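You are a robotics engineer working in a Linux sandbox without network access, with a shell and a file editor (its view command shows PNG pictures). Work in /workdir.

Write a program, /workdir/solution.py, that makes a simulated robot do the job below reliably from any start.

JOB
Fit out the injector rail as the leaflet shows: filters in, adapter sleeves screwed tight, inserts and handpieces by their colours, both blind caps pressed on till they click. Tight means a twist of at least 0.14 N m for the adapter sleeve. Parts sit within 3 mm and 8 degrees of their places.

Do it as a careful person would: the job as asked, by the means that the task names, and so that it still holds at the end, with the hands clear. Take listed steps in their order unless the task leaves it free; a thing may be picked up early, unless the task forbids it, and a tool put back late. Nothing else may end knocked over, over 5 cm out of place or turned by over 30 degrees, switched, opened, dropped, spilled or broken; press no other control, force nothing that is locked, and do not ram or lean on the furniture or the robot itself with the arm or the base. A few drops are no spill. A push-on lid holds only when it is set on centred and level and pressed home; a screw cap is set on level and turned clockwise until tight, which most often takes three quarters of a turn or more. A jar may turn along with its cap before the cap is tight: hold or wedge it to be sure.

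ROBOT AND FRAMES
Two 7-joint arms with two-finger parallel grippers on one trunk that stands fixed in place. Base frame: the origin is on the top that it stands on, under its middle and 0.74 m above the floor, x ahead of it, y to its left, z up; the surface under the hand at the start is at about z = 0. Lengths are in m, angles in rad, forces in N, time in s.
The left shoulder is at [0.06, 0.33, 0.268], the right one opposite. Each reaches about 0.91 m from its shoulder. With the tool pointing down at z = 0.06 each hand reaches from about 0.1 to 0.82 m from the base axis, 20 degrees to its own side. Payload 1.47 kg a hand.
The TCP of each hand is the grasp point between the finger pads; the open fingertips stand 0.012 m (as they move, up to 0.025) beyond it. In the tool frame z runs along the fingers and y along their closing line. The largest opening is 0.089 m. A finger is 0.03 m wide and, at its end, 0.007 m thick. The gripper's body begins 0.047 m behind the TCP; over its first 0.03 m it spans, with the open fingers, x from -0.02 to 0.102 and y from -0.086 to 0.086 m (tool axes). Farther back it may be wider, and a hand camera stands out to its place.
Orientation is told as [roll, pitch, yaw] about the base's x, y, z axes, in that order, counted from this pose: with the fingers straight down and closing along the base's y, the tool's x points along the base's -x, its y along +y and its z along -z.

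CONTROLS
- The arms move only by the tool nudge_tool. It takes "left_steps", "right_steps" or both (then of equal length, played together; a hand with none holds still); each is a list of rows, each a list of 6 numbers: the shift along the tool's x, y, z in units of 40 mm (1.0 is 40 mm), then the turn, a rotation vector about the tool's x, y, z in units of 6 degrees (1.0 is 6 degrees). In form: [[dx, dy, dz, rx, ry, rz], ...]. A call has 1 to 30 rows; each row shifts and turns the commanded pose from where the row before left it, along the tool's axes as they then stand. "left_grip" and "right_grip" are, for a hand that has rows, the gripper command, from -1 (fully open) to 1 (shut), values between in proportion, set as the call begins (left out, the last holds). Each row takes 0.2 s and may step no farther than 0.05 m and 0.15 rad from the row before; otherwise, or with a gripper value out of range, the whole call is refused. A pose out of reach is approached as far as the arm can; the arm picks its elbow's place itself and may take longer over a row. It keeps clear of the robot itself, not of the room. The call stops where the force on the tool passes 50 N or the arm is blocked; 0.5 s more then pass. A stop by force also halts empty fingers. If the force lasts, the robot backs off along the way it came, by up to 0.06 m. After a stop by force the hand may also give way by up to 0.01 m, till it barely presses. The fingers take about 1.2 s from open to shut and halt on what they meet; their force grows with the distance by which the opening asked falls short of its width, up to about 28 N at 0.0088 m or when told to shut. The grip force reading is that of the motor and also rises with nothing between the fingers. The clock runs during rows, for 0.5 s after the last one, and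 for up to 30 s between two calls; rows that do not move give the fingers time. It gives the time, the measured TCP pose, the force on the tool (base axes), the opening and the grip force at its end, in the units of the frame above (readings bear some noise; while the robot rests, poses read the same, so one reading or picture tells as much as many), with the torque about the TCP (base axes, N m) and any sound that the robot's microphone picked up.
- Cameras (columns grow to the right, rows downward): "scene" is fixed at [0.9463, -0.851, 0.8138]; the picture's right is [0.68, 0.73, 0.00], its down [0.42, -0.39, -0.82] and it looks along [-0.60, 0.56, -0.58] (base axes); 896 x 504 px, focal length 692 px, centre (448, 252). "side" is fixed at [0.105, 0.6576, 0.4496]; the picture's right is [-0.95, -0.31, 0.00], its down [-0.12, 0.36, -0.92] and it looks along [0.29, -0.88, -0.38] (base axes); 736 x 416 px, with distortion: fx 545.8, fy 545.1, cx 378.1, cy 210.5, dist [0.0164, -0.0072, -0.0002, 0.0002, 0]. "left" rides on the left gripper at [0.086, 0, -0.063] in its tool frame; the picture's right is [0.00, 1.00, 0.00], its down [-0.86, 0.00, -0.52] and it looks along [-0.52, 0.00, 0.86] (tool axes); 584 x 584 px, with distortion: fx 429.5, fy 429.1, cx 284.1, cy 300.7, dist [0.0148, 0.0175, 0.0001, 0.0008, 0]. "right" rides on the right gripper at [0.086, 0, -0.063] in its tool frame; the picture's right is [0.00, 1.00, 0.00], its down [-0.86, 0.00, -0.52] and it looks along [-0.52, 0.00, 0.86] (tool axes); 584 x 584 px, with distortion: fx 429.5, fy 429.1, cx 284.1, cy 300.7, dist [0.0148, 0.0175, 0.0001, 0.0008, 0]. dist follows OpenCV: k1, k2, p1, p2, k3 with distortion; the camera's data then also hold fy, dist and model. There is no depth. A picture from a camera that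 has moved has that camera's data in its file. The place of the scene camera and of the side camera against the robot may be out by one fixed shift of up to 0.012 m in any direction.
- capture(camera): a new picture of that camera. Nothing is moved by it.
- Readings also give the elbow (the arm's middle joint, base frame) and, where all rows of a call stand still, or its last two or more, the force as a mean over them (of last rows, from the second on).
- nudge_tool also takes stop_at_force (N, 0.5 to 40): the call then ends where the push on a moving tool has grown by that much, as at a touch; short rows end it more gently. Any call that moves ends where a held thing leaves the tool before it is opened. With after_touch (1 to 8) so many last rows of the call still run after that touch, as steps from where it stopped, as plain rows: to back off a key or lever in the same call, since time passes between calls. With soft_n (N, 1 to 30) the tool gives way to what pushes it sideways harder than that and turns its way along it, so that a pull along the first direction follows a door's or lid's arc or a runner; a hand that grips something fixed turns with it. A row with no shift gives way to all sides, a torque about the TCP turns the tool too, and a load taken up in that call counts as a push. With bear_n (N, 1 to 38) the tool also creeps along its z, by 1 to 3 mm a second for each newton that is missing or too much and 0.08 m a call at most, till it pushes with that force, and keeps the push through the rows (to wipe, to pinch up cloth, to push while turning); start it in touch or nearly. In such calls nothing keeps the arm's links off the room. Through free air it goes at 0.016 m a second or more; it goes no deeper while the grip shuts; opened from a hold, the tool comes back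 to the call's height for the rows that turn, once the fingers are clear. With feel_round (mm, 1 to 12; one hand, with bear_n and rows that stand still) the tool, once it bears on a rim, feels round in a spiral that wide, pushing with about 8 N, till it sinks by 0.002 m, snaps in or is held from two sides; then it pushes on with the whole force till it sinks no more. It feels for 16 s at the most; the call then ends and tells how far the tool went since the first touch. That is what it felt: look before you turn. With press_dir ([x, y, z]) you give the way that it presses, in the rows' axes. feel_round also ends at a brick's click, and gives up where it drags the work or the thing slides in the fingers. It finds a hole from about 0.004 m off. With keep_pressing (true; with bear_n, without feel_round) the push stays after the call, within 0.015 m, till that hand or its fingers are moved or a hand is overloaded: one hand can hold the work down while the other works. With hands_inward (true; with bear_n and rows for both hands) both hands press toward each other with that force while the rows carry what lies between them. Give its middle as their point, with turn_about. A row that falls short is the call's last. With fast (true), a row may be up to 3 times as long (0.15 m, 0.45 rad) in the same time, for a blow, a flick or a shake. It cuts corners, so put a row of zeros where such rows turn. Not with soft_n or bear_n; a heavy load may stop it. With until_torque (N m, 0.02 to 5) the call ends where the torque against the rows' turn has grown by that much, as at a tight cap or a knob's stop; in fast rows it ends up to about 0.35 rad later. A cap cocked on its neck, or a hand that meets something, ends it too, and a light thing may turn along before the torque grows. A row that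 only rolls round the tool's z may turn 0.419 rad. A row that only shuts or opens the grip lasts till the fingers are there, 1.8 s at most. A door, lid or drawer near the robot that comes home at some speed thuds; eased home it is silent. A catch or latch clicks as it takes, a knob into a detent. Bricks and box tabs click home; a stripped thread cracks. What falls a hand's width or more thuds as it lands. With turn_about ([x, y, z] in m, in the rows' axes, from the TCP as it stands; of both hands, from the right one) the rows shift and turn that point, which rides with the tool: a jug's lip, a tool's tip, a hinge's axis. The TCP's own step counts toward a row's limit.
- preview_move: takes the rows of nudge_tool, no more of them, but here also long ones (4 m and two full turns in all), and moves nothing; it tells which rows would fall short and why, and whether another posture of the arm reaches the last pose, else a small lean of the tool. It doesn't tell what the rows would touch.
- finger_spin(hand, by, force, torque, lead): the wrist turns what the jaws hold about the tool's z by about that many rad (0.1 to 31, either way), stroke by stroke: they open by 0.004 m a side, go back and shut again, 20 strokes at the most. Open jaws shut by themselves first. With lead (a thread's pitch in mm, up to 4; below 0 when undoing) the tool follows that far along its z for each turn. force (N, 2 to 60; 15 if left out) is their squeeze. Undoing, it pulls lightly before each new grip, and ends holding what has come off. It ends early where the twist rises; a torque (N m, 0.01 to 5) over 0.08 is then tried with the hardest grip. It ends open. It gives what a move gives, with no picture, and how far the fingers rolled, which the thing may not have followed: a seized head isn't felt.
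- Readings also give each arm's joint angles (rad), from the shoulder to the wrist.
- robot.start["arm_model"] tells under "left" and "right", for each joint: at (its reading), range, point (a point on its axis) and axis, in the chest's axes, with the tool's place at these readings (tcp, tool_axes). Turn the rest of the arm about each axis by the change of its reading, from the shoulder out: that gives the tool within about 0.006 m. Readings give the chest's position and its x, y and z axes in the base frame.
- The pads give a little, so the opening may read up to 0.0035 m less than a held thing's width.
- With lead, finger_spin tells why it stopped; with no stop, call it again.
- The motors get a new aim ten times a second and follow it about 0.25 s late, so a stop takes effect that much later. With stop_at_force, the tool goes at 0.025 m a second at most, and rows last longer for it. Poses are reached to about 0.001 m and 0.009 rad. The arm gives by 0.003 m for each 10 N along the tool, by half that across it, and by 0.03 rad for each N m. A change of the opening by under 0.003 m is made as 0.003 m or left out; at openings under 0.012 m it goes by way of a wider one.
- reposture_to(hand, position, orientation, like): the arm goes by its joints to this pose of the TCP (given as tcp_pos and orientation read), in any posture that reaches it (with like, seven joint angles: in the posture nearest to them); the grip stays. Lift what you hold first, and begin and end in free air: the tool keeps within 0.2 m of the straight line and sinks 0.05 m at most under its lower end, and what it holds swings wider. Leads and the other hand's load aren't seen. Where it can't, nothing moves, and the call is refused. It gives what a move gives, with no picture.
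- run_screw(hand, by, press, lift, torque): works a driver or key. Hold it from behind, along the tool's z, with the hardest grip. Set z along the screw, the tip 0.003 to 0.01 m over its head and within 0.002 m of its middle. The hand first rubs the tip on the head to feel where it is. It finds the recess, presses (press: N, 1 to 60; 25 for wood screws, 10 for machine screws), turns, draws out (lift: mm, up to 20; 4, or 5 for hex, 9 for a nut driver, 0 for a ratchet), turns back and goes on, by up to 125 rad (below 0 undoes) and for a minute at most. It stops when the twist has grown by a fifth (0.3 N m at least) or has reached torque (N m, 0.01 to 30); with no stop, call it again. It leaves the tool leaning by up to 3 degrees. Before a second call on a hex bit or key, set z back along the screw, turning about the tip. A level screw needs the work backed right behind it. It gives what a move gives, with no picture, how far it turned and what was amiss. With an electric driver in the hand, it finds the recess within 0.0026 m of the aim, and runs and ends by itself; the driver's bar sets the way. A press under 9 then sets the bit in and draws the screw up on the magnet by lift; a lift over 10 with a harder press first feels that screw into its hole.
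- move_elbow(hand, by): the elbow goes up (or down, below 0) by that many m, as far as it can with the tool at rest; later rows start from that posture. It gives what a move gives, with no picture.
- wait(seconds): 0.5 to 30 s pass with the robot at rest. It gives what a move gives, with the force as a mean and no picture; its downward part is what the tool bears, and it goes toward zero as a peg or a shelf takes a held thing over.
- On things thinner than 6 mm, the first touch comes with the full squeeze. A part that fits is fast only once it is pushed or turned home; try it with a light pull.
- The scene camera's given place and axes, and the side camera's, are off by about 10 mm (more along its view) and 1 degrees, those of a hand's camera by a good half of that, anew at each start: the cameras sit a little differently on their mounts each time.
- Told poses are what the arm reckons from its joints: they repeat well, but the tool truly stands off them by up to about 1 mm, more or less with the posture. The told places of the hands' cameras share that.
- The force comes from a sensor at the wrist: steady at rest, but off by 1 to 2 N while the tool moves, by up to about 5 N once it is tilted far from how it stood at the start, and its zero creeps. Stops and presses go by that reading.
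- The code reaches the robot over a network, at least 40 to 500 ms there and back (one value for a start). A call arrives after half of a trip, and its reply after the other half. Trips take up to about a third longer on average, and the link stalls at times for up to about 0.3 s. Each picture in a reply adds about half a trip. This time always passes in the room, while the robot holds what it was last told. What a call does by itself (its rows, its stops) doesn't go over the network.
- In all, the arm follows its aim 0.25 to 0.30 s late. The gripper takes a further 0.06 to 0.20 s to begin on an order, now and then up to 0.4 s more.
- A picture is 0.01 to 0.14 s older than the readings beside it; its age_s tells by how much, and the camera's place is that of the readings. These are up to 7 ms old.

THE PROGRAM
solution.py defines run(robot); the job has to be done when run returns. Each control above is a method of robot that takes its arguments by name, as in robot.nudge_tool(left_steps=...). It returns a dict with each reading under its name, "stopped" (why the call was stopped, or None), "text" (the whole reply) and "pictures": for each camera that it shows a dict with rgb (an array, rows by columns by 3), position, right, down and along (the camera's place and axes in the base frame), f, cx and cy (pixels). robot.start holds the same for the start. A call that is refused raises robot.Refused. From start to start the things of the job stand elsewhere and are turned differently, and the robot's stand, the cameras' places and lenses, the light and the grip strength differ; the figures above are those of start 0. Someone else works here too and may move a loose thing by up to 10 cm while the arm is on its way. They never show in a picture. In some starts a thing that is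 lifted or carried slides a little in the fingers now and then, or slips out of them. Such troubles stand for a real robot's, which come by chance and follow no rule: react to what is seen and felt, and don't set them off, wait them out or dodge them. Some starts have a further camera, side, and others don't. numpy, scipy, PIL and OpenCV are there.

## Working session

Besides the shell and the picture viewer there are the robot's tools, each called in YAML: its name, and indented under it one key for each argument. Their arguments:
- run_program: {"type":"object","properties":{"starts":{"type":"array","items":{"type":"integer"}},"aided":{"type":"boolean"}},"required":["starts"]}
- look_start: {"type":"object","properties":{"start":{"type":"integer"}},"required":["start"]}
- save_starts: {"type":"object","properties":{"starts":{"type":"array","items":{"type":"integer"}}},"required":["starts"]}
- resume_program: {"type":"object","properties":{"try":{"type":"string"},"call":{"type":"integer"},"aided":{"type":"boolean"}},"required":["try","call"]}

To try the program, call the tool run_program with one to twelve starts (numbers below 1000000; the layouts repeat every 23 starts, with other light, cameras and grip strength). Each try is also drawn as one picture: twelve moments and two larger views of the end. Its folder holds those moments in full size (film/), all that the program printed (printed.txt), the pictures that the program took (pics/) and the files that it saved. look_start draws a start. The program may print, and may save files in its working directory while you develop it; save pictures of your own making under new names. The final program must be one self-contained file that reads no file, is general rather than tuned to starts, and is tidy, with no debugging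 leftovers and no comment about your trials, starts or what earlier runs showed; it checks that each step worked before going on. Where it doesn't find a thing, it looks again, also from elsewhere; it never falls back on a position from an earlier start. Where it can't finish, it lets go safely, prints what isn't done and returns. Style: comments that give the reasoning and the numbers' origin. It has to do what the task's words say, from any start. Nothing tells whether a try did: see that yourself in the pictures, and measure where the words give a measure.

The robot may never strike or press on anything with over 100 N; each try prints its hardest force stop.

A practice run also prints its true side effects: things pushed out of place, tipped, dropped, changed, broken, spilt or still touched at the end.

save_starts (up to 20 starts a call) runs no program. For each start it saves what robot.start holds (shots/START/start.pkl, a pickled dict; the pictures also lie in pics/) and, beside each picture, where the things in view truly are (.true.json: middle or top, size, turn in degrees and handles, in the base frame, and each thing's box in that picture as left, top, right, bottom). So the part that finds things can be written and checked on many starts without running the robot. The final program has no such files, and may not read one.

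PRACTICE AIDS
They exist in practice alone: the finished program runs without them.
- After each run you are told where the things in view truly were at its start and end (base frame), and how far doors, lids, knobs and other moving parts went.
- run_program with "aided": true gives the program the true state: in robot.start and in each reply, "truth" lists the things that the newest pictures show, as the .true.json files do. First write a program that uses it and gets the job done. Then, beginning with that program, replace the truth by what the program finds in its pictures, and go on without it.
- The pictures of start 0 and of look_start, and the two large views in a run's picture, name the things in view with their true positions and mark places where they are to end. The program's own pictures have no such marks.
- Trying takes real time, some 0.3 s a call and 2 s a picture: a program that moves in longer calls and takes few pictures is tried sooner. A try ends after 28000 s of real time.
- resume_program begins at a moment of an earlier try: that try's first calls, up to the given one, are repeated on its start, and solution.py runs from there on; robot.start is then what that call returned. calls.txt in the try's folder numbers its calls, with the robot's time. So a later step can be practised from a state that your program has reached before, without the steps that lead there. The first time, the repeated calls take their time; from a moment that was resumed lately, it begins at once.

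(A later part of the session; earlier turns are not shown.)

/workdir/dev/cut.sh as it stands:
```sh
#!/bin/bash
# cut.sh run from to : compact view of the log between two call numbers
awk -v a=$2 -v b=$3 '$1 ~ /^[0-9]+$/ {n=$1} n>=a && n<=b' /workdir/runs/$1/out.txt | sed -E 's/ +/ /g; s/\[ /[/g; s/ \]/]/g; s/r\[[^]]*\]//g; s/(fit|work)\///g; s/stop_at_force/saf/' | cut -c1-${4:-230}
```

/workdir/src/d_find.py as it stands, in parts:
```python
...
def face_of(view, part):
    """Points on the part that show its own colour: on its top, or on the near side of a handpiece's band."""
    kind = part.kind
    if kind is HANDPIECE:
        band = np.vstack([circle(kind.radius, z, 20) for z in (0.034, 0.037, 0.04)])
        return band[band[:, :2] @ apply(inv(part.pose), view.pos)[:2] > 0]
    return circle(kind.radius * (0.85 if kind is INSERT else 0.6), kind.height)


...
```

```bash
cd /workdir && dev/cut.sh 015_start103 1 170 210 | grep -v "look [lr] pose\|/rise\|open_to {'.*': -1.0}" | sed -E 's/ q7 [-0-9.]+//; s/stopped in row [0-9]+ \([a-z]+ hand\): the force.*/TOUCH/; s/handpiece/H/g; s/\{.(left|right)_grip.: [-0-9.]+\}//' | grep -v "^ *\(search\|take\|transfer\) .*->" | cut -c1-190 | head -120
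```

```text
1 1111s r _run/body/look_from/bring/reposture [0.4071 -0.2271 0.3283] w 0.0888 0.1 F [-0.3 0.9 -0.1] 
 note + (<red H [0.3949 -0.1614 0.0095] 0.49 ~h-16 t0> <yellow H [0.3037 -0.3599 0.0095] 0.62 ~h-175 t0> <blue H [0.3949 -0.1285 0.0095] 0.62 ~h-0 t0>) - () 2.4s
 next_move ( (<yellow H [0.3037 -0.3599 0.0095] 0.62 ~h-175 t0>) 4 right) -> Move(right <yellow H [0.3037 -0.3599 0.0095] 0.62 ~h-175 t0> y-175p-20r0 -> <yellow H [0.3506 0.0013 0.0095] 
4 1118s r transfer/take/bring/reposture [0.3433 -0.3564 0.33] w 0.0888 0.1 F [-0.1 0.8 0.1] 
 note + () - () 1.2s
7 1121s r transfer/take/open_to  [0.3435 -0.3564 0.3299] w 0.0323 0.1 F [-0.1 0.7 -0.2] 
8 1124s r take/go [0.334 -0.3573 0.0746] w 0.0323 0.1 F [-0.2 1. -0.4] 
 locate (view <yellow H [0.3037 -0.3599 0.0095] 0.62 ~h-175 t0> 0.0080) -> <yellow H [0.3014 -0.3599 0.0095] 0.65 ~h-176 t0> 0.1s
10 1128s r take/feel {'saf': 4.0} [0.3154 -0.3591 0.0298] w 0.0323 0.0 F [-0.6 0.9 -0.3] 
11 1129s r transfer/take/open_to  [0.3156 -0.3589 0.0299] w 0.0189 28.2 F [-0.3 1. -0.1] 
12 1130s r transfer/go [0.315 -0.3591 0.0594] w 0.0189 27.5 F [-0.6 1. -0.9] 
13 1136s r transfer/go [0.3576 -0.0113 0.0846] w 0.0189 28.4 F [-0.5 0.8 -0.7] 
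14 1137s r transfer/set_down/go [0.3575 -0.0106 0.0843] w 0.0189 28.1 F [-0.4 0.9 -0.8] 
15 1141s r transfer/set_down/feel {'saf': 4.0} [0.3576 -0.0103 0.0301] w 0.0189 27.8 F [-0.5 0.9 0.7] TOUCH
16 1142s r let_go/open_to  [0.3576 -0.0104 0.0301] w 0.0332 0.1 F [-0.4 0.8 -0.3] 
17 1144s r let_go [0.3652 -0.0248 0.0755] w 0.0332 0.1 F [-0.6 0.7 -0.4] 
 next_move ( (<yellow H [0.3506 0.0013 0.0095] 0.00 ~h120 t0>) 4 right) -> Move(left <yellow H [0.3506 0.0013 0.0095] 0.00 ~h120 t0> y120p47r-0 -> <yellow H [0.2418 0.1577 0.] 0.00 h120 
19 1149s r take/bring/park/reposture [0.2995 -0.5002 0.3595] w 0.0332 0.2 F [-0.3 0.9 -0.2] 
20 1152s l transfer/take/bring/reposture [0.3099 0.0703 0.3309] w 0.0424 0.0 F [-0.3 0.2 0.2] 
 note + (<green H [0.3026 -0.1061 0.0095] 0.53 ~h90 t0> <filter [0.4576 -0.1784 0.004] 0.88>) - () 2.4s
23 1156s l transfer/take/open_to  [0.3102 0.0705 0.3307] w 0.0332 0.0 F [-0.3 0.1 0.3] 
24 1159s l take/go [0.3139 0.0646 0.0749] w 0.0332 0.0 F [-0.1 -0.7 0.4] 
 locate (view <yellow H [0.3506 0.0013 0.0095] 0.00 ~h120 t0> 0.0080) -> <yellow H [0.3513 -0. 0.0095] 0.61 ~h120 t0> 0.1s
26 1164s l take/feel {'saf': 4.0} [0.3391 0.0228 0.0311] w 0.0332 0.1 F [0.1 0.7 1.7] TOUCH
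27 1166s l transfer/take/open_to  [0.3386 0.0217 0.0311] w 0.0185 27.8 F [-0.5 -0.1 1.1] 
28 1167s l transfer/go [0.3384 0.0224 0.0603] w 0.0185 27.4 F [-0.2 -0.1 -0.6] 
29 1173s l transfer/go [0.2513 0.1394 0.1174] w 0.0185 27.8 F [0.4 0. -0.4] 
 see_held (view <yellow H [0.2409 0.1583 0.0549] 0.00 h120 t90>) -> <yellow H [0.2409 0.1583 0.0549] 0.00 h120 t90> 0.1s
31 1174s l transfer/set_down/go [0.2519 0.1384 0.1182] w 0.0185 28.0 F [0.5 0. -0.7] 
32 1178s l transfer/set_down/feel {'saf': 4.0} [0.2525 0.1375 0.0614] w 0.0185 27.4 F [0.8 0. 1.2] TOUCH
33 1180s l let_go/open_to  [0.2525 0.1375 0.0614] w 0.0504 0.0 F [0.4 0.2 0.8] 
34 1182s l let_go [0.2973 0.0596 0.1586] w 0.0504 0.0 F [0.2 0.2 0.7] 
36 1187s l _heading/look_from/bring/reposture [0.2694 0.2043 0.328] w 0.0504 0.0 F [-0.2 0. 0.1] 
39 1191s l _heading [0.2694 0.2051 0.1979] w 0.0884 0.1 F [0.1 -0.2 0.2] 
 next_move ( (<green H [0.3026 -0.1061 0.0095] 0.53 ~h90 t0>) 3 left) -> Move(left <green H [0.3026 -0.1061 0.0095] 0.53 ~h90 t0> y90p-0r33 -> <green H [0.3176 -0.132 0.0095] 0.00 ~h90 t
42 1197s l transfer/take/bring/reposture [0.3585 -0.0838 0.3302] w 0.0884 0.1 F [0.3 0.3 0.3] 
 note + () - () 1.6s
45 1201s l transfer/take/open_to  [0.3581 -0.0827 0.3304] w 0.0244 0.1 F [0. 0.1 0.4] 
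46 1203s l take/go [0.3471 -0.0828 0.0779] w 0.0244 0.0 F [1. 0.5 0.5] 
 locate (view <green H [0.3026 -0.1061 0.0095] 0.53 ~h90 t0> 0.0080) -> <green H [0.3031 -0.1058 0.0095] 0.70 ~h91 t0> 0.1s
48 1207s l take/feel {'saf': 4.0} [0.3171 -0.0823 0.033] w 0.0244 0.2 F [0.3 0.4 0.1] 
49 1209s l transfer/take/open_to  [0.3171 -0.0823 0.0331] w 0.016 27.9 F [0.3 0.3 0.2] 
50 1211s l transfer/feel {'saf': 10} [0.3327 -0.1085 0.0331] w 0.016 28.2 F [0.3 0. 0.1] 
51 1212s l let_go/open_to  [0.3328 -0.1087 0.0332] w 0.0239 0.0 F [0.2 0.5 0.1] 
52 1214s l let_go [0.3623 -0.1084 0.0783] w 0.0239 0.1 F [-0.1 0.2 0.3] 
 next_move ( (<green H [0.3176 -0.132 0.0095] 0.00 ~h90 t0>) 3 left) -> Move(left <green H [0.3176 -0.132 0.0095] 0.00 ~h90 t0> y90p-0r18 -> <green H [0.3176 -0.162 0.0095] 0.00 ~h90 t0>
54 1218s l transfer/take/bring/reposture [0.3482 -0.1097 0.3297] w 0.0239 0.2 F [0.6 0.3 0.2] 
 note + (<green H [0.3052 -0.1315 0.0095] 0.51 ~h87 t0>) - (<green H [0.3176 -0.132 0.0095] 0.00 ~h90 t0>) 2.4s
 take SETBACK things have been moved
 transfer SETBACK things have been moved
 next_move ( (<green H [0.3052 -0.1315 0.0095] 0.51 ~h87 t0>) 3 left) -> Move(right <green H [0.3052 -0.1315 0.0095] 0.51 ~h87 t0> y87p0r33 -> <green H [0.3302 -0.1748 0.0095] 0.00 ~h87 
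56 1224s l take/bring/park/reposture [0.299 0.4996 0.3594] w 0.0239 0.0 F [0.7 0.1 0.2] 
57 1228s r transfer/take/bring/reposture [0.3608 -0.1512 0.3298] w 0.0332 0.0 F [-0.2 0.9 -0.3] 
 note + (<cap [-0.0351 0.0965 0.] 0.77>) - () 2.6s
60 1232s r transfer/take/open_to  [0.3596 -0.1511 0.3298] w 0.0239 0.1 F [-0.2 0.7 -0.3] 
61 1235s r take/go [0.3486 -0.1505 0.0773] w 0.0239 0.0 F [-0.3 1. 0.] 
 locate (view <green H [0.3052 -0.1315 0.0095] 0.51 ~h87 t0> 0.0080) -> <green H [0.3023 -0.132 0.0095] 0.78 ~h89 t0> 0.1s
63 1239s r take/feel {'saf': 4.0} [0.3175 -0.1487 0.0322] w 0.0239 0.0 F [0.1 0.9 -0.3] 
64 1241s r transfer/take/open_to  [0.3188 -0.1488 0.0341] w 0.0 21.3 F [0.6 1. 0.8] stopped in row 1 (right hand): the held thing left the tool; the commanded pose is now the measured 
65 1242s r transfer/take/open_to  [0.3188 -0.1488 0.0341] w 0.0239 0.0 F [-0.1 0.9 0.] 
66 1244s r transfer/take [0.3617 -0.1507 0.0973] w 0.0239 0.1 F [-0.2 0.8 -0.3] 
 take SETBACK the fingers did not close on it
 transfer SETBACK the fingers did not close on it
 next_move ( (<green H [0.3023 -0.132 0.0095] 0.78 ~h89 t0>) 3 right) -> Move(right <green H [0.3023 -0.132 0.0095] 0.78 ~h89 t0> y-91p0r-33 -> <green H [0.3273 -0.1753 0.0095] 0.00 ~h89
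68 1251s r transfer/take/bring/reposture [0.3581 -0.1497 0.3296] w 0.0239 0.0 F [-0.1 1. -0.2] 
 note + (<green H [0.2964 -0.131 0.0095] 0.55 ~h91 t0>) - (<green H [0.3023 -0.132 0.0095] 0.78 ~h89 t0>) 1.6s
 take SETBACK things have been moved
 transfer SETBACK things have been moved
 next_move ( (<green H [0.2964 -0.131 0.0095] 0.55 ~h91 t0>) 3 right) -> None 0.4s
 fit ( H green 3) -> None 11.8s
 next_move ( (<blue H [0.3949 -0.1285 0.0095] 0.62 ~h-0 t0>) 2 right) -> Move(right <blue H [0.3949 -0.1285 0.0095] 0.62 ~h-0 t0> y180p-0r33 -> <blue H [0.3699 -0.0852 0.0095] 0.00 ~h-0 
70 1257s r transfer/take/bring/reposture [0.3784 -0.0721 0.3299] w 0.0239 0.0 F [-0.4 0.6 -0.3] 
 note + () - () 1.7s
73 1261s r transfer/take/open_to  [0.3784 -0.0723 0.3299] w 0.0239 0.1 F [-0.2 0.8 0.] 
74 1263s r take/go [0.3784 -0.0845 0.0775] w 0.0239 0.0 F [-0.1 1.2 0.] 
 locate (view <blue H [0.3949 -0.1285 0.0095] 0.62 ~h-0 t0> 0.0080) -> <blue H [0.3953 -0.1277 0.0095] 0.74 ~h-2 t0> 0.1s
76 1267s r take/feel {'saf': 4.0} [0.379 -0.1125 0.0326] w 0.0239 0.1 F [-0.1 1.2 0.1] 
77 1268s r transfer/take/open_to  [0.3791 -0.1125 0.0321] w 0.0172 28.4 F [-0.2 0.9 0.6] 
78 1272s r transfer/feel {'saf': 10} [0.3535 -0.0704 0.0323] w 0.0172 27.6 F [0.1 0.7 0.] 
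79 1273s r let_go/open_to  [0.3535 -0.0703 0.0322] w 0.0239 0.0 F [-0.1 0.9 -0.2] 
80 1274s r let_go [0.3531 -0.0411 0.0776] w 0.0239 0.1 F [-0.3 0.8 0.2] 
 next_move ( (<blue H [0.3699 -0.0852 0.0095] 0.00 ~h-0 t0>) 2 right) -> Move(right <blue H [0.3699 -0.0852 0.0095] 0.00 ~h-0 t0> y180p0r0 -> <blue H [0.4038 -0.0785 0.0095] 0.00 ~h80 t0
82 1278s r transfer/take/bring/reposture [0.3779 -0.0854 0.33] w 0.0239 0.1 F [-0.5 1. -0.1] 
 note + () - () 1.6s
85 1282s r transfer/take/open_to  [0.3779 -0.0852 0.3299] w 0.0328 0.1 F [-0.3 0.8 0.] 
86 1284s r take/go [0.378 -0.0855 0.0705] w 0.0328 0.0 F [-0.3 0.7 0.] 
 locate (view <blue H [0.3699 -0.0852 0.0095] 0.00 ~h-0 t0> 0.0080) -> <blue H [0.37 -0.0854 0.0095] 0.74 ~h-1 t0> 0.1s
88 1288s r take/feel {'saf': 4.0} [0.378 -0.0853 0.0254] w 0.0328 0.0 F [-0.3 0.9 0.] 
89 1289s r transfer/take/open_to  [0.3779 -0.0853 0.0255] w 0.0181 28.2 F [-0.3 0.8 0.1] 
90 1291s r transfer/go [0.3781 -0.0852 0.0549] w 0.0181 28.2 F [-0.7 0.7 -0.6] 
91 1296s r transfer/go [0.4048 -0.0696 0.0806] w 0.0181 28.2 F [-0.4 0.9 -0.7] 
92 1297s r transfer/set_down/go [0.4043 -0.0707 0.0802] w 0.0181 27.5 F [-0.4 1. -0.9] 
93 1301s r transfer/set_down/feel {'saf': 4.0} [0.4049 -0.0699 0.0252] w 0.0181 28.2 F [-0.8 0.6 0.5] TOUCH
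94 1302s r let_go/open_to  [0.4049 -0.0699 0.0252] w 0.0328 0.1 F [-0.5 1.1 0.] 
95 1304s r let_go [0.4044 -0.0705 0.0703] w 0.0328 0.1 F [-0.3 0.7 -0.1] 
 next_move ( (<blue H [0.4038 -0.0785 0.0095] 0.00 ~h80 t0>) 2 right) -> Move(left <blue H [0.4038 -0.0785 0.0095] 0.00 ~h80 t0> y80p52r-0 -> <blue H [0.1682 0.0624 0.] 0.00 h80 t90> y80
97 1309s r take/bring/park/reposture [0.3002 -0.4999 0.3601] w 0.0328 0.2 F [-0.4 0.9 -0.2] 
98 1312s l transfer/take/bring/reposture [0.4193 0.0079 0.3296] w 0.0239 0.1 F [-0.3 -0.2 0.3] 
 note + () - () 1.7s
101 1316s l transfer/take/open_to  [0.4193 0.0078 0.3307] w 0.0328 0.0 F [-0.3 -0.3 0.1] 
102 1318s l take/go [0.4192 0.0068 0.0737] w 0.0328 0.1 F [-0.3 0.2 0.3] 
 locate (view <blue H [0.4038 -0.0785 0.0095] 0.00 ~h80 t0> 0.0080) -> <blue H [0.403 -0.0774 0.0095] 0.64 ~h80 t0> 0.1s
104 1324s l take/feel {'saf': 4.0} [0.4073 -0.0489 0.0301] w 0.0328 0.0 F [0. 0.1 0.2] 
105 1325s l transfer/take/open_to  [0.4076 -0.0489 0.0303] w 0.0176 27.8 F [-0.2 0.1 0.5] 
106 1326s l transfer/go [0.4068 -0.0488 0.0583] w 0.0176 27.9 F [-0.3 0. -0.9] 
107 1333s l transfer/go [0.1642 0.043 0.1206] w 0.0176 27.9 F [0.3 -0.2 0.] 
 see_held (view <blue H [0.1681 0.0636 0.0548] 0.00 h80 t90>) -> <blue H [0.1681 0.0636 0.0548] 0.00 h80 t90> 0.1s
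109 1334s l transfer/set_down/go [0.164 0.0426 0.1219] w 0.0176 27.8 F [0.1 0.2 -0.9] 
110 1338s l transfer/set_down/feel {'saf': 4.0} [0.1647 0.0425 0.0658] w 0.0176 28.0 F [0.4 0.2 0.9] TOUCH
111 1340s l let_go/open_to  [0.1637 0.043 0.0656] w 0.0496 0.1 F [0.4 0.1 0.3] 
112 1342s l let_go [0.1561 -0.003 0.1248] w 0.0496 0.0 F [0.2 0.2 -0.1] 
114 1346s l _heading/look_from/bring/reposture [0.2158 0.0902 0.328] w 0.0496 0.1 F [0.1 0.5 0.1] 
117 1350s l _heading [0.2155 0.0904 0.1988] w 0.0884 0.1 F [0.1 0.3 0.1] 
 next_move ( (<red H [0.3949 -0.1614 0.0095] 0.49 ~h-16 t0>) 1 left) -> Move(left <red H [0.3949 -0.1614 0.0095] 0.49 ~h-16 t0> y164p0r0 -> <red H [0.4038 -0.0785 0.0095] 0.00 ~h80 t0> y
120 1356s l transfer/take/bring/reposture [0.3884 -0.1592 0.3298] w 0.0884 0.0 F [-0.1 0.2 0.] 
 note + () - () 2.0s
123 1361s l transfer/take/open_to  [0.3882 -0.1592 0.3298] w 0.0328 0.0 F [-0.1 0. 0.2] 
124 1363s l take/go [0.3891 -0.1595 0.0713] w 0.0328 0.0 F [0. 0.3 0.] 
 locate (view <red H [0.3949 -0.1614 0.0095] 0.49 ~h-16 t0> 0.0080) -> <red H [0.3951 -0.1617 0.0095] 0.57 ~h-16 t0> 0.5s
126 1367s l take/feel {'saf': 4.0} [0.3885 -0.159 0.0255] w 0.0328 0.0 F [0.3 -0.1 0.2] 
```

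```bash
cd /workdir && cat build.sh && wc -l src/* && cat src/a_head.py src/b_shapes.py
```

```text
#!/bin/bash
cd /workdir; cat src/[a-y]_*.py > solution.py; [ "$1" = final ] || cat dev/tail.py >> solution.py; python3 -c "import ast;ast.parse(open('solution.py').read())"; wc -l solution.py
  100 src/a_head.py
  128 src/b_shapes.py
  147 src/c_view.py
  168 src/d_find.py
  144 src/e_calibrate.py
  206 src/f_arm.py
  109 src/g_bench.py
  206 src/h_plan.py
  372 src/i_job.py
 1580 total
"""Fits out the injector rail as its leaflet shows.

Everything is found with the two hand cameras. Each camera is first calibrated against its own
fingers, then the bench is surveyed from above, and the parts go on in the leaflet's order: filters,
sleeves, blind caps, inserts, handpieces. Each part is looked at again just before it is taken,
measured in the fingers, lowered by touch, and checked afterwards.

Lengths are in m, angles in rad, forces in N. A pose is a 4 x 4 matrix. A part's own frame has its
origin in the middle of its underside and z up along its axis.
"""
from dataclasses import dataclass
from functools import lru_cache
from itertools import combinations, islice, product

import cv2
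import numpy as np
from numpy.linalg import inv, norm
from scipy import ndimage
from scipy.optimize import least_squares
from scipy.spatial import ConvexHull
from scipy.spatial.transform import Rotation

UP = np.array([0.0, 0.0, 1.0])


def frame(shift=(0, 0, 0), turn=(0, 0, 0)):
    """The pose with this origin and this rotation vector."""
    pose = np.eye(4)
    pose[:3, :3] = cv2.Rodrigues(np.array(turn, float))[0]
    pose[:3, 3] = shift
    return pose


def apply(pose, points):
    return np.asarray(points) @ pose[:3, :3].T + pose[:3, 3]


def circle(radius, z=0.0, count=40):
    angle = np.arange(count) * 2 * np.pi / count
    return np.c_[radius * np.cos(angle), radius * np.sin(angle), np.full(count, z)]


def grid(*axes):
    return np.stack(np.meshgrid(*axes, indexing="ij"), -1).reshape(-1, len(axes))


def raised(pose, height):
    return frame([0, 0, height]) @ pose


def apart(a, b):
    """The distance between two points as seen from above."""
    return norm(a[:2] - b[:2])


def turn_between(a, b):
    return Rotation.from_matrix(a[:3, :3].T @ b[:3, :3]).as_rotvec()


def block(pose, half_x, half_y, low, high, rounding=0.0):
    """A box about the pose's z axis, grown sideways by rounding (a cylinder if it is only that)."""
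    return inv(pose @ frame([0, 0, (low + high) / 2])), np.array([half_x, half_y, (high - low) / 2]), rounding


def clearance(points, blocks, enough=0.06):
    """For each set of points (the last axis but one), its least distance from the blocks; 0 or less inside.

    Heights are known better than places, so a gap above a block counts double.
    """
    least, flat = np.full(points.shape[:-2], enough), points.reshape(-1, 3)
    corners = grid(*np.c_[flat.min(0), flat.max(0)])
    for into, half, rounding in blocks:
        bounds = apply(into, corners)
        if (np.maximum(bounds.min(0), -bounds.max(0)) < half + rounding + enough).all():
            out = np.maximum(abs(apply(into, points)) - half, 0)
            side = np.hypot(out[..., 0], out[..., 1]) - rounding
            distance = np.where(out[..., 2] > 0, np.hypot(np.maximum(side, 0), 2 * out[..., 2]), side)
            least = np.minimum(least, distance.min(-1))
    return least


class Setback(Exception):
    """A step did not go as planned; the part is tried again from a fresh look, and in another way."""


class Upset(Setback):
    """Something has moved or slipped; the way it was tried was not to blame."""


class Loss(Upset):
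    """The part has left the fingers."""


# The hand camera in the tool frame, as the robot's description gives it (tilted by 31.16 degrees).
CAMERA = frame([0.086, 0, -0.063], [0, -np.radians(31.16), 0]) @ frame(turn=[0, 0, np.pi / 2])


def tip_depth(width):
    """How far the fingertips stand beyond the TCP: 0.012 when open, on links 0.055 long."""
    return np.sqrt(0.055 ** 2 - (width / 2 - 0.009) ** 2) - 0.030


# ---------------------------------------------------------------------------------------------
# What the things look like. All sizes were measured in close, calibrated hand-camera pictures.
# ---------------------------------------------------------------------------------------------

@dataclass(frozen=True)
class Kind:
    name: str
    radius: float
    height: float
    rest: float         # height of its underside where it waits (on the bench or in its holder)
    seat: float         # height of its underside once it is fitted
    mouth: float        # height of the rim that it goes into or onto
    slack: float        # first touch no higher than this above the seat: it is in, not on that rim
    reach: float        # how far above its underside the fingertips end when they take it
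    body: tuple         # (radius, z) of the circles that make its silhouette
    rims: tuple = ()    # circles that show on its upper end
    belts: tuple = ()   # circles round its side, of which only the near half shows
    sunk: float = 0.0   # how deep it stands in its holder
    hold: float = 0.0   # the opening to ask for: 0 is a full squeeze; rubber is held 4 mm under its width

    @property
    def opening(self):
        """Leaves 7 mm of air on either side."""
        return 2 * self.radius + 0.014


FILTER = Kind("filter", 0.006, 0.024, rest=0.004, seat=0.034, mouth=0.046, slack=0.004, reach=0.0155, sunk=0.008,
              body=((0.005, 0.0), (0.006, 0.0015), (0.006, 0.0225), (0.005, 0.024)), rims=((0.005, 0.024),))
SLEEVE = Kind("sleeve", 0.016, 0.043, rest=0.0, seat=0.0345, mouth=0.046, slack=0.007, reach=0.026,
              body=((0.016, 0.0), (0.016, 0.0418)), rims=((0.0133, 0.0412),))
CAP = Kind("cap", 0.014, 0.019, rest=0.0, seat=0.034, mouth=0.046, slack=0.009, reach=0.006, hold=0.024,
           body=((0.014, 0.0005), (0.014, 0.0184)))
INSERT = Kind("insert", 0.016, 0.026, rest=0.0, seat=0.063, mouth=0.0775, slack=0.006, reach=0.0165, hold=0.028,
              body=((0.0123, 0.0017), (0.0159, 0.0157), (0.0159, 0.0259)), rims=((0.01, 0.0246),))
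HANDPIECE = Kind("handpiece", 0.0095, 0.119, rest=0.006, seat=0.066, mouth=0.089, slack=0.005, reach=0.052, sunk=0.024,
                 body=(), belts=((0.0095, 0.0), (0.0098, 0.0308), (0.0098, 0.0427)))

BAND = 0.0368   # the middle of a handpiece's coloured band, above its underside
HUES = {"red": 0, "yellow": 47, "green": 138, "blue": 218}   # degrees, with the bench taken as grey
PORTS = np.array([[0, 0.06 * (2.5 - k), 0.0455] for k in range(6)])   # their rims, in the rail's frame


@dataclass(eq=False)
class Part:
    kind: Kind
    colour: str     # a key of HUES, or "" for filters, sleeves and caps
    pose: np.ndarray
    score: float = 0.0

    @property
    def pos(self):
        return self.pose[:3, 3]

    @property
    def lying(self):
        return self.pose[2, 2] < 0.5

    @property
    def heading(self):
        """As seen from above: where its own x points, or its head if it is lying."""
        x, y, _ = self.pose[:3, 2 if self.lying else 0]
        return np.arctan2(y, x)

    @property
    def mark(self):
        """The point by which it is found: the middle of its top, or of a handpiece's band."""
        return apply(self.pose, UP * (BAND if self.kind is HANDPIECE else self.kind.height))

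    def at(self, pose):
        return Part(self.kind, self.colour, pose)

    def __str__(self):
        return f"{self.colour} {self.kind.name}".strip()


def lying_pose(mark, heading, tilt=0.0):
    """A handpiece on its side, with its band at the mark and its head towards heading and raised by tilt."""
    return frame(mark, UP * heading) @ frame(turn=[0, np.pi / 2 - tilt, 0]) @ frame(-UP * BAND)


def strokes(lines, step):
    """Points and tangents along straight edges; the ends are left out, as corners are rounded."""
    points, tangents = [], []
    for a, b in np.array(lines, float):
        count = max(2, int(norm(b - a) / step))
        points.append(a + (b - a) * np.linspace(0.15, 0.85, count)[:, None])
        tangents.append(np.tile((b - a) / norm(b - a), (count, 1)))
    return np.vstack(points), np.vstack(tangents)


def finger_outline(width):
    """The fingers' edges that the hand camera sees against the bench, in the tool frame."""
    y, z = width / 2, tip_depth(width) - 0.0025
    lines = [[(0.016, y + 0.002, z), (0.016, y + 0.0069, z)],
             [(0.016, y + 0.0069, z), (0.016, y + 0.0069, z - 0.014)],
             [(0.0145, y, z + 0.0012), (-0.0145, y, z + 0.0012)],
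             [(-0.0145, y, z + 0.0012), (-0.0145, y, z - 0.03)]]
    if width < 0.05:   # only then does the block on a finger's back stand out from behind it
        lines += [[(0.0082, y + 0.0095, z - 0.0092), (0.0082, y + 0.0138, z - 0.0092)],
                  [(0.0082, y + 0.0138, z - 0.0092), (0.0082, y + 0.0138, z - 0.027)]]
    return strokes(np.concatenate([lines, np.multiply(lines, [1, -1, 1])]), 0.0015)


def part_outline(kind, eye):
    """Points and tangents of the edges that a camera at eye sees of a part; all in the part's frame."""
    along = np.cross(UP, circle(1.0))
    off_axis = norm(eye[:2])

    def sides(circles):
        """The two lines where the sight grazes each straight stretch between these circles."""
        return [strokes([[(r * np.cos(a), r * np.sin(a), z) for z in (low, high)]], 0.003)
                for (r, low), (upper_r, high) in zip(circles, circles[1:]) if abs(r - upper_r) < 0.0005 and off_axis > r
                for a in np.arctan2(eye[1], eye[0]) + np.arccos(r / off_axis) * np.array([-1, 1])]

    near = circle(1.0) @ eye > 0.25 * off_axis
    pieces = [(circle(r, z), along) for r, z in kind.rims if eye[2] > z + 0.3 * off_axis]
    pieces += [(circle(r, z)[near], along[near]) for r, z in kind.belts] + sides(kind.belts)
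    if kind.body:
        points, tangents = map(np.vstack, zip(*[(circle(r, z), along) for r, z in kind.body], *sides(kind.body)))
        # The silhouette is what lies on the convex hull as seen from the eye.
        seen = (points - eye) @ np.linalg.svd([eye])[2].T
        flat = seen[:, 1:] / seen[:, :1]
        faces = ConvexHull(flat).equations
        outer = (flat @ faces[:, :2].T + faces[:, 2]).max(1) > -1e-4
        pieces.append((points[outer], tangents[outer]))
    return tuple(map(np.vstack, zip(*pieces)))
```

```bash
cd /workdir && cat src/c_view.py src/d_find.py
```

```text
# ---------------------------------------------------------------------------------------------
# Pictures
# ---------------------------------------------------------------------------------------------

def slopes(rgb, scale=1.0):
    """Edge direction as a doubled angle (cos, sin), near length 1 on any clear edge and near 0 elsewhere.

    Steel is brighter or darker than its background by turns, so only the direction is of use.
    Slopes under 0.03 of the bench's brightness per pixel are mostly grain.
    """
    dx, dy = cv2.Sobel(rgb, -1, 1, 0) * (scale / 8), cv2.Sobel(rgb, -1, 0, 1) * (scale / 8)
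    xx, yy, xy = (dx * dx).mean(2), (dy * dy).mean(2), (dx * dy).mean(2)
    return np.dstack([xx - yy, 2 * xy]) / (xx + yy + 0.03 ** 2)[..., None]


class View:
    """A hand camera's picture, freed of distortion and colour cast, with the hand's pose and opening."""

    def __init__(self, picture, hand, width, mount):
        self.hand, self.width = hand, width
        self.screens = []   # blocks of known things, which hide what lies behind them
        self.lens = np.array([[picture["f"], 0, picture["cx"]],
                              [0, picture.get("fy", picture["f"]), picture["cy"]], [0, 0, 1]], float)
        self.size = np.array(picture["rgb"].shape[1::-1])
        maps = cv2.initUndistortRectifyMap(self.lens, np.array(picture.get("dist", np.zeros(5)), float), None,
                                           self.lens, tuple(self.size.tolist()), cv2.CV_32FC1)
        rgb = cv2.remap(picture["rgb"].astype(np.float32), *maps, cv2.INTER_CUBIC, borderMode=cv2.BORDER_REPLICATE)
        # Above the fingers the picture is mostly grey bench, which sets the white and the unit of brightness.
        rgb = np.maximum(rgb, 1)
        self.rgb = rgb / np.median(rgb[:self.size[1] * 2 // 3].reshape(-1, 3), axis=0)
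        smooth = cv2.GaussianBlur(self.rgb, (0, 0), 0.8)
        self.grey = smooth.mean(2)
        self.slopes = {blur: cv2.GaussianBlur(slopes(smooth), (0, 0), blur) for blur in (0.5, 1.5, 3)}
        hue, saturation, value = cv2.split(cv2.cvtColor(smooth, cv2.COLOR_RGB2HSV))
        self.vivid = (saturation > 0.38) & (saturation * value > 0.12)
        self.colours = {name: self.vivid & (abs((hue - h + 180) % 360 - 180) < 22) for name, h in HUES.items()}
        self.set_mount(mount)

    def set_mount(self, mount):
        """Takes the camera's pose in the tool frame, and marks the pixels that the fingers leave clear."""
        self.pose = self.hand @ mount
        self.pos = self.pose[:3, 3]
        self.from_base, self.from_tool = inv(self.pose), inv(mount)
        y, z = self.width / 2, tip_depth(self.width)
        plate = grid([-0.016, 0.016], [y, y + 0.007], [z - 0.0015, -0.04])
        block = grid([-0.012, 0.011], [y, y + 0.016], [z - 0.011, -0.045])
        link = np.vstack([grid([-0.012, 0.016], [y, y + 0.022], [z - 0.035]), grid([0.016], [y, y + 0.055], [-0.045])])
        clear = np.ones(self.size[::-1], np.uint8)
        for corners in (plate, block, link):
            for side in (-1, 1):
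                pixels = self.pixels(apply(self.from_tool, corners * [1, side, 1]))
                cv2.fillConvexPoly(clear, cv2.convexHull(pixels.astype(np.int32)), 0)
        self.clear = cv2.erode(clear, np.ones((5, 5)), borderValue=0) > 0

    def pixels(self, in_camera):
        scaled = in_camera @ self.lens.T
        return scaled[..., :2] / np.maximum(scaled[..., 2:], 1e-3)

    def project(self, points):
        return self.pixels(apply(self.from_base, points))

    def rays(self, pixels):
        rays = np.c_[pixels, np.ones(len(pixels))] @ inv(self.lens).T @ self.pose[:3, :3].T
        return rays / norm(rays, axis=1, keepdims=True)

    def on_level(self, pixel, z):
        ray = self.rays([pixel])[0]
        return self.pos + ray * (z - self.pos[2]) / min(ray[2], -0.05)

    def sample(self, image, pixels):
        index = np.clip(np.rint(pixels), 0, self.size - 1).astype(int)
        return image[index[..., 1], index[..., 0]]

    def frames(self, points):
        """For each point, whether it lies in the picture and clear of the fingers."""
        return self.sample(self.clear, self.project(points))

    def shows(self, points):
        """For each point, whether it is in clear sight."""
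        return self.frames(points) & (clearance(np.linspace(points, self.pos, 50, axis=1), self.screens) > 0)

    def at(self, image, points):
        """The image's values at those of the points that are in clear sight."""
        return self.sample(image, self.project(points))[self.shows(points)]

    def trace(self, to_camera, points, tangents):
        """Pixels and pixel normals of an outline."""
        pixels = self.pixels(apply(to_camera, points))
        along = self.pixels(apply(to_camera, points + 1e-4 * tangents)) - pixels
        along /= norm(along, axis=1, keepdims=True) + 1e-12
        return pixels, np.c_[-along[:, 1], along[:, 0]]

    def support(self, pixels, normals, blur):
        """How well the picture's edges run across these normals at these pixels, from -1 to 1."""
        doubled = np.c_[normals[:, 0] ** 2 - normals[:, 1] ** 2, 2 * normals[:, 0] * normals[:, 1]]
        return (self.sample(self.slopes[blur], pixels) * doubled).sum(-1)

    def edges(self, pixels, normals, reach):
        """The best edge within reach pixels across an outline: where it is, and whether it is clear."""
        steps = np.arange(-reach - 2, reach + 2.01, 0.5)
        across = pixels[:, None] + steps[:, None] * normals[:, None]
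        along = (normals[:, ::-1] * [1, -1])[:, None]
        profile = np.mean([cv2.remap(self.rgb, (across + k * along).astype(np.float32), None, cv2.INTER_LINEAR,
                                     borderMode=cv2.BORDER_REPLICATE) for k in (-1.5, 0, 1.5)], axis=0)
        slope = np.sqrt((ndimage.gaussian_filter1d(2 * profile, 1.4, axis=1, order=1) ** 2).mean(2))
        before, here, after = slope[:, 3:-5], slope[:, 4:-4], slope[:, 5:-3]
        peaks = here * (here >= before) * (here >= after)
        best = np.arange(len(pixels)), np.argmax(peaks * np.exp(-0.5 * (steps[4:-4] / reach) ** 2), axis=1)
        vertex = 0.5 * (before - after)[best] / ((before - 2 * here + after)[best] - 1e-9)
        offset = steps[4:-4][best[1]] + 0.5 * np.clip(vertex, -1, 1)
        inside = ((pixels > 4) & (pixels < self.size - 5)).all(1)
        return pixels + offset[:, None] * normals, inside & (peaks[best] > 0.025)

    def rings(self, z, inner, outer, least, centre=None, span=0.36):
        """Level rings at height z with edges between two radii, as (strength, middle), strongest first."""
        pixel = (self.pos[2] - z) / self.lens[0, 0]
        cell = max(0.0004, 0.75 * pixel)
        centre = self.on_level(self.size / 2, z) if centre is None else centre
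        corner, count = centre[:2] - span, int(2 * span / cell) + 1
        to_picture = self.lens @ self.from_base[:3] @ [[cell, 0, corner[0]], [0, cell, corner[1]], [0, 0, z], [0, 0, 1]]
        plan = cv2.warpPerspective(self.rgb, to_picture, (count, count), borderMode=cv2.BORDER_REPLICATE,
                                   flags=cv2.INTER_LINEAR | cv2.WARP_INVERSE_MAP)
        cos, sin = cv2.split(slopes(cv2.GaussianBlur(plan, (0, 0), 0.5 * pixel / cell), pixel / cell))
        half = int(outer / cell) + 2
        y, x = np.mgrid[-half:half + 1, -half:half + 1]
        r, doubled = np.hypot(x, y), 2 * np.arctan2(y, x)
        weight = np.clip(r - inner / cell + 0.5, 0, 1) * np.clip(outer / cell - r + 0.5, 0, 1)
        weight /= weight.sum()
        match = cv2.filter2D(cos, -1, weight * np.cos(doubled)) + cv2.filter2D(sin, -1, weight * np.sin(doubled))
        found = []
        for i, j in np.argwhere(((match >= cv2.dilate(match, np.ones((half, half)))) & (match > least))[3:-3, 3:-3]):
            patch = match[i:i + 7, j:j + 7]
            row, column = ndimage.center_of_mass(np.maximum(patch - 0.85 * patch[3, 3], 0))
            middle = np.r_[corner + cell * np.array([j + column, i + row]), z]
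            if self.frames(middle + circle(outer)).mean() > 0.8:
                found.append((float(patch[3, 3]), middle))
        return sorted(found, key=lambda ring: -ring[0])

    def blobs(self, mask, z, smallest, largest):
        """Middles, taken at height z, of the mask's patches whose area lies between two sizes (m^2)."""
        _, _, stats, middles = cv2.connectedComponentsWithStats((mask & self.clear).astype(np.uint8))
        for area, middle in zip(stats[1:, cv2.CC_STAT_AREA], middles[1:]):
            point = self.on_level(middle, z)
            if smallest < area * (apply(self.from_base, point)[2] / self.lens[0, 0]) ** 2 < largest:
                yield point


# ---------------------------------------------------------------------------------------------
# Finding things in pictures
# ---------------------------------------------------------------------------------------------

def face_of(view, part):
    """Points on the part that show its own colour: on its top, or on the near side of a handpiece's band."""
    kind = part.kind
    if kind is HANDPIECE:
        band = np.vstack([circle(kind.radius, z, 20) for z in (0.034, 0.037, 0.04)])
        return band[band[:, :2] @ apply(inv(part.pose), view.pos)[:2] > 0]
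    return circle(kind.radius * (0.85 if kind is INSERT else 0.6), kind.height)


def fit_part(view, part, moved, spread, trials=None, above=-1.0):
    """The part with its outline laid onto the picture's edges; its score is the share of the outline that fits.

    moved(x) is its pose for a few free numbers x, which are 0 for the pose it has and likely to lie within
    spread of that. The best of the trials for x is the start. The outline counts from z = above up.
    """
    x = np.zeros(len(spread))
    for reach in (3, 2, 1.5) if trials is None else (None, 3, 2, 1.5):
        points, tangents = part_outline(part.kind, apply(inv(moved(x)), view.pos))
        shown = view.shows(apply(moved(x), points)) & (points[:, 2] > above)
        points, tangents = points[shown], tangents[shown]
        if len(points) < max(10, 0.3 * len(shown)):
            return part.at(part.pose)
        pixels, normals = view.trace(view.from_base @ moved(x), points, tangents)
        if reach is None:
            poses, face = [moved(trial) for trial in trials], face_of(view, part)
            merit = view.support(view.project([apply(pose, points) for pose in poses]), normals, 1.5).mean(1)
            if part.colour:
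                merit += view.sample(view.colours[part.colour], view.project([apply(pose, face) for pose in poses])).mean(1)
            x = trials[merit.argmax()]
            continue
        found, clear = view.edges(pixels, normals, reach)

        def misfit(y):
            return ((view.project(apply(moved(y), points)) - found) * normals).sum(1)[clear]

        # Neighbouring points err alike, so the outline counts as eight measurements, each good to half a pixel.
        weight = np.sqrt(8 / len(points))
        x = least_squares(lambda y: np.r_[weight * np.arctan(misfit(y) / 0.5), y / spread], x, x_scale=spread).x
    pixels, normals = view.trace(view.from_base @ moved(x), points, tangents)
    fits = (abs(misfit(x)) < 1) & (view.support(pixels, normals, 0.5)[clear] > 0.2)
    return Part(part.kind, part.colour, moved(x), float(fits.sum() / len(points)))


def bore_shows(view, point):
    """Whether a sleeve's bore shows dark in its floor, 0.028 up; it does to 35 degrees off the axis."""
    bore, floor = (view.sample(view.grey, view.project(point + circle(radius, 0.028))) for radius in (0.0015, 0.006))
    return bore.min() < 0.6 * np.percentile(floor, 25)


def looks_like(view, part):
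    """Whether the part's outline fits well enough and its colours in the picture are those of its kind."""
    kind, face = part.kind, apply(part.pose, face_of(view, part))
    grey = view.at(view.grey, face)
    # Seen from above, a sleeve's steel side may hardly stand out from the bench.
    if part.score < (0.3 if kind is SLEEVE and bore_shows(view, part.pos) else 0.45) or len(grey) < 0.3 * len(face):
        return False
    if kind is HANDPIECE:
        # Bare steel follows the band; an empty insert would be coloured there too.
        beyond = view.sample(view.colours[part.colour], view.project(face + 0.014 * part.pose[:3, 2]))
        return view.at(view.colours[part.colour], face).mean() > 0.5 and beyond.mean() < 0.25
    if kind is INSERT:
        return view.at(view.colours[part.colour], face).mean() > 0.8
    if view.at(view.vivid, face).mean() > 0.3:
        return False
    if kind is CAP:
        return np.percentile(grey, 90) < 0.5
    if kind is FILTER:
        return np.percentile(grey, 10) > 0.75
    rim = view.at(view.grey, apply(part.pose, circle(0.0148, kind.height)))
    return len(rim) > 10 and np.percentile(rim, 75) > 0.65


def locate(view, part, within):
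    """The part as this picture shows it, if it is within that distance of where it is thought to be; or None."""
    kind, mark = part.kind, part.mark
    step = max(0.001, 1.5 * norm(mark - view.pos) / view.lens[0, 0])
    span = np.linspace(-within, within, 1 + 2 * int(np.ceil(within / step)))
    if part.lying:
        return locate_lying(view, part, span)
    fitted = part.pos[2] > 0.02
    if fitted:
        hidden = 0 if kind in (SLEEVE, CAP) else kind.mouth - kind.seat
    else:
        hidden = kind.sunk if part.pos[2] > 0.002 else -1
    seen = fit_part(view, part, lambda x: frame([*x, 0]) @ part.pose, [0.01, 0.01], grid(span, span), hidden)
    # On the grey bench a cap shows nearly all of its outline, other black things up to 0.7 of it.
    return seen if looks_like(view, seen) and (fitted or kind is not CAP or seen.score > 0.75) else None


def locate_lying(view, part, span):
    """A lying handpiece is most often flat on the bench, but one end of it may rest on something."""
    def moved(x):
        shift, turn, lift, tilt = np.r_[x[:2], 0], x[2], *np.r_[x[3:], 0, 0][:2]
        mark = view.on_level(view.project(part.mark + shift), HANDPIECE.radius + lift)
        return lying_pose(mark, part.heading + turn, tilt)

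    seen = fit_part(view, part, moved, [0.01, 0.01, 0.2], grid(span, span, [-0.12, 0, 0.12]))
    if seen.score < 0.6:
        trials = grid(span[::2], span[::2], [-0.1, 0, 0.1], [0.008, 0.016, 0.024, 0.032], [-0.4, -0.2, 0, 0.2, 0.4])
        propped = fit_part(view, part, moved, [0.01, 0.01, 0.2, 0.02, 0.3], trials)
        seen = propped if propped.score > seen.score + 0.2 else seen
    return seen if looks_like(view, seen) else None


def see_held(view, part):
    """The held part as it sits now: it may have slid between the pads or swung about them."""
    pads = view.hand @ frame(apply(inv(view.hand) @ part.pose, UP * part.kind.reach))

    def moved(x):
        return pads @ frame([x[0], 0, 0], [0, x[2], 0]) @ inv(pads) @ part.pose @ frame(-UP * x[1])

    unmoved = fit_part(view, part, moved, [0.0005, 0.001, 0.02])
    trials = grid(np.arange(-0.004, 0.0041, 0.001), np.arange(-0.006, 0.4 * part.kind.height, 0.001), [-0.12, 0, 0.12])
    slid = fit_part(view, part, moved, [0.001, 0.02, 0.05], trials)
    # What it was when the fingers closed on it is known better than a picture tells, unless that no longer fits.
    return slid if slid.score > max(unmoved.score + 0.25, 0.6) else part


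def standing(view, kind, colour, middle, within):
    """The part that stands at this mark, in its holder or on the bench; or None.

    A holder is dark grey round it and the bench light grey: teeth and printed pictures have neither.
    """
    radius, top = {FILTER: (0.012, 0.012), HANDPIECE: (0.018, 0.03)}.get(kind, (0.024, 0.0))
    places = [(kind.rest, top, view.grey < 0.72), (0, 0, view.grey > 0.72)] if kind.sunk else [(0, 0, True)]
    for rest, level, fitting in places:
        point = view.on_level(view.project(middle), middle[2] + rest - kind.rest) * [1, 1, 0]
        round_it = view.at(fitting & ~view.vivid, point + circle(radius, level))
        if len(round_it) > 20 and round_it.mean() > 0.55:
            return locate(view, Part(kind, colour, frame(point + UP * rest)), within)
    return None


def lying_handpiece(view, colour, middle):
    """The handpiece that lies on its side with its band at this mark, or None."""
    middle = view.on_level(view.project(middle), HANDPIECE.radius)
    poses = [lying_pose(middle, heading) for heading in np.radians(np.arange(0, 360, 3))]
    # Streaks of light run along its steel, which reaches twice as far beyond the band one way as the other.
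    streaks = strokes([[(0, y, low), (0, y, high)] for y in (-0.005, -0.002, 0.002, 0.005)
                       for low, high in ((0, 0.031), (0.064, 0.11))], 0.003)
    support = [view.support(*view.trace(view.from_base @ pose, *streaks), 1.5).mean() for pose in poses]
    return locate(view, Part(HANDPIECE, colour, poses[np.argmax(support)]), 0.003) if max(support) > 0.25 else None


def best_of(parts):
    return max(filter(None, parts), key=lambda part: part.score, default=None)


def find_parts(view):
    """All parts that wait in this picture. The least ring strengths lie between those of parts and of look-alikes."""
    parts = [standing(view, SLEEVE, "", middle, 0.002) for _, middle in view.rings(0.0418, 0.0128, 0.0162, 0.4)
             if bore_shows(view, middle * [1, 1, 0])]
    parts += [standing(view, CAP, "", middle, 0.006) for _, middle in view.rings(0.012, 0.0125, 0.015, 0.2)]
    parts += [standing(view, FILTER, "", middle, 0.002) for _, middle in view.rings(0.027, 0.0045, 0.0065, 0.7)]
    for colour, mask in view.colours.items():
        parts += [standing(view, INSERT, colour, middle, 0.006) for middle in view.blobs(mask, 0.018, 2e-4, 15e-4)]
        for middle in view.blobs(mask, 0.043, 2e-5, 3.5e-4):
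            # Only the band's near side shows, so an upright axis lies about 7 mm behind the patch.
            away = (middle - view.pos) * [1, 1, 0]
            parts.append(best_of([standing(view, HANDPIECE, colour, middle + 0.007 * away / norm(away), 0.006),
                                  lying_handpiece(view, colour, middle)]))
    return [part for part in parts if part]
```

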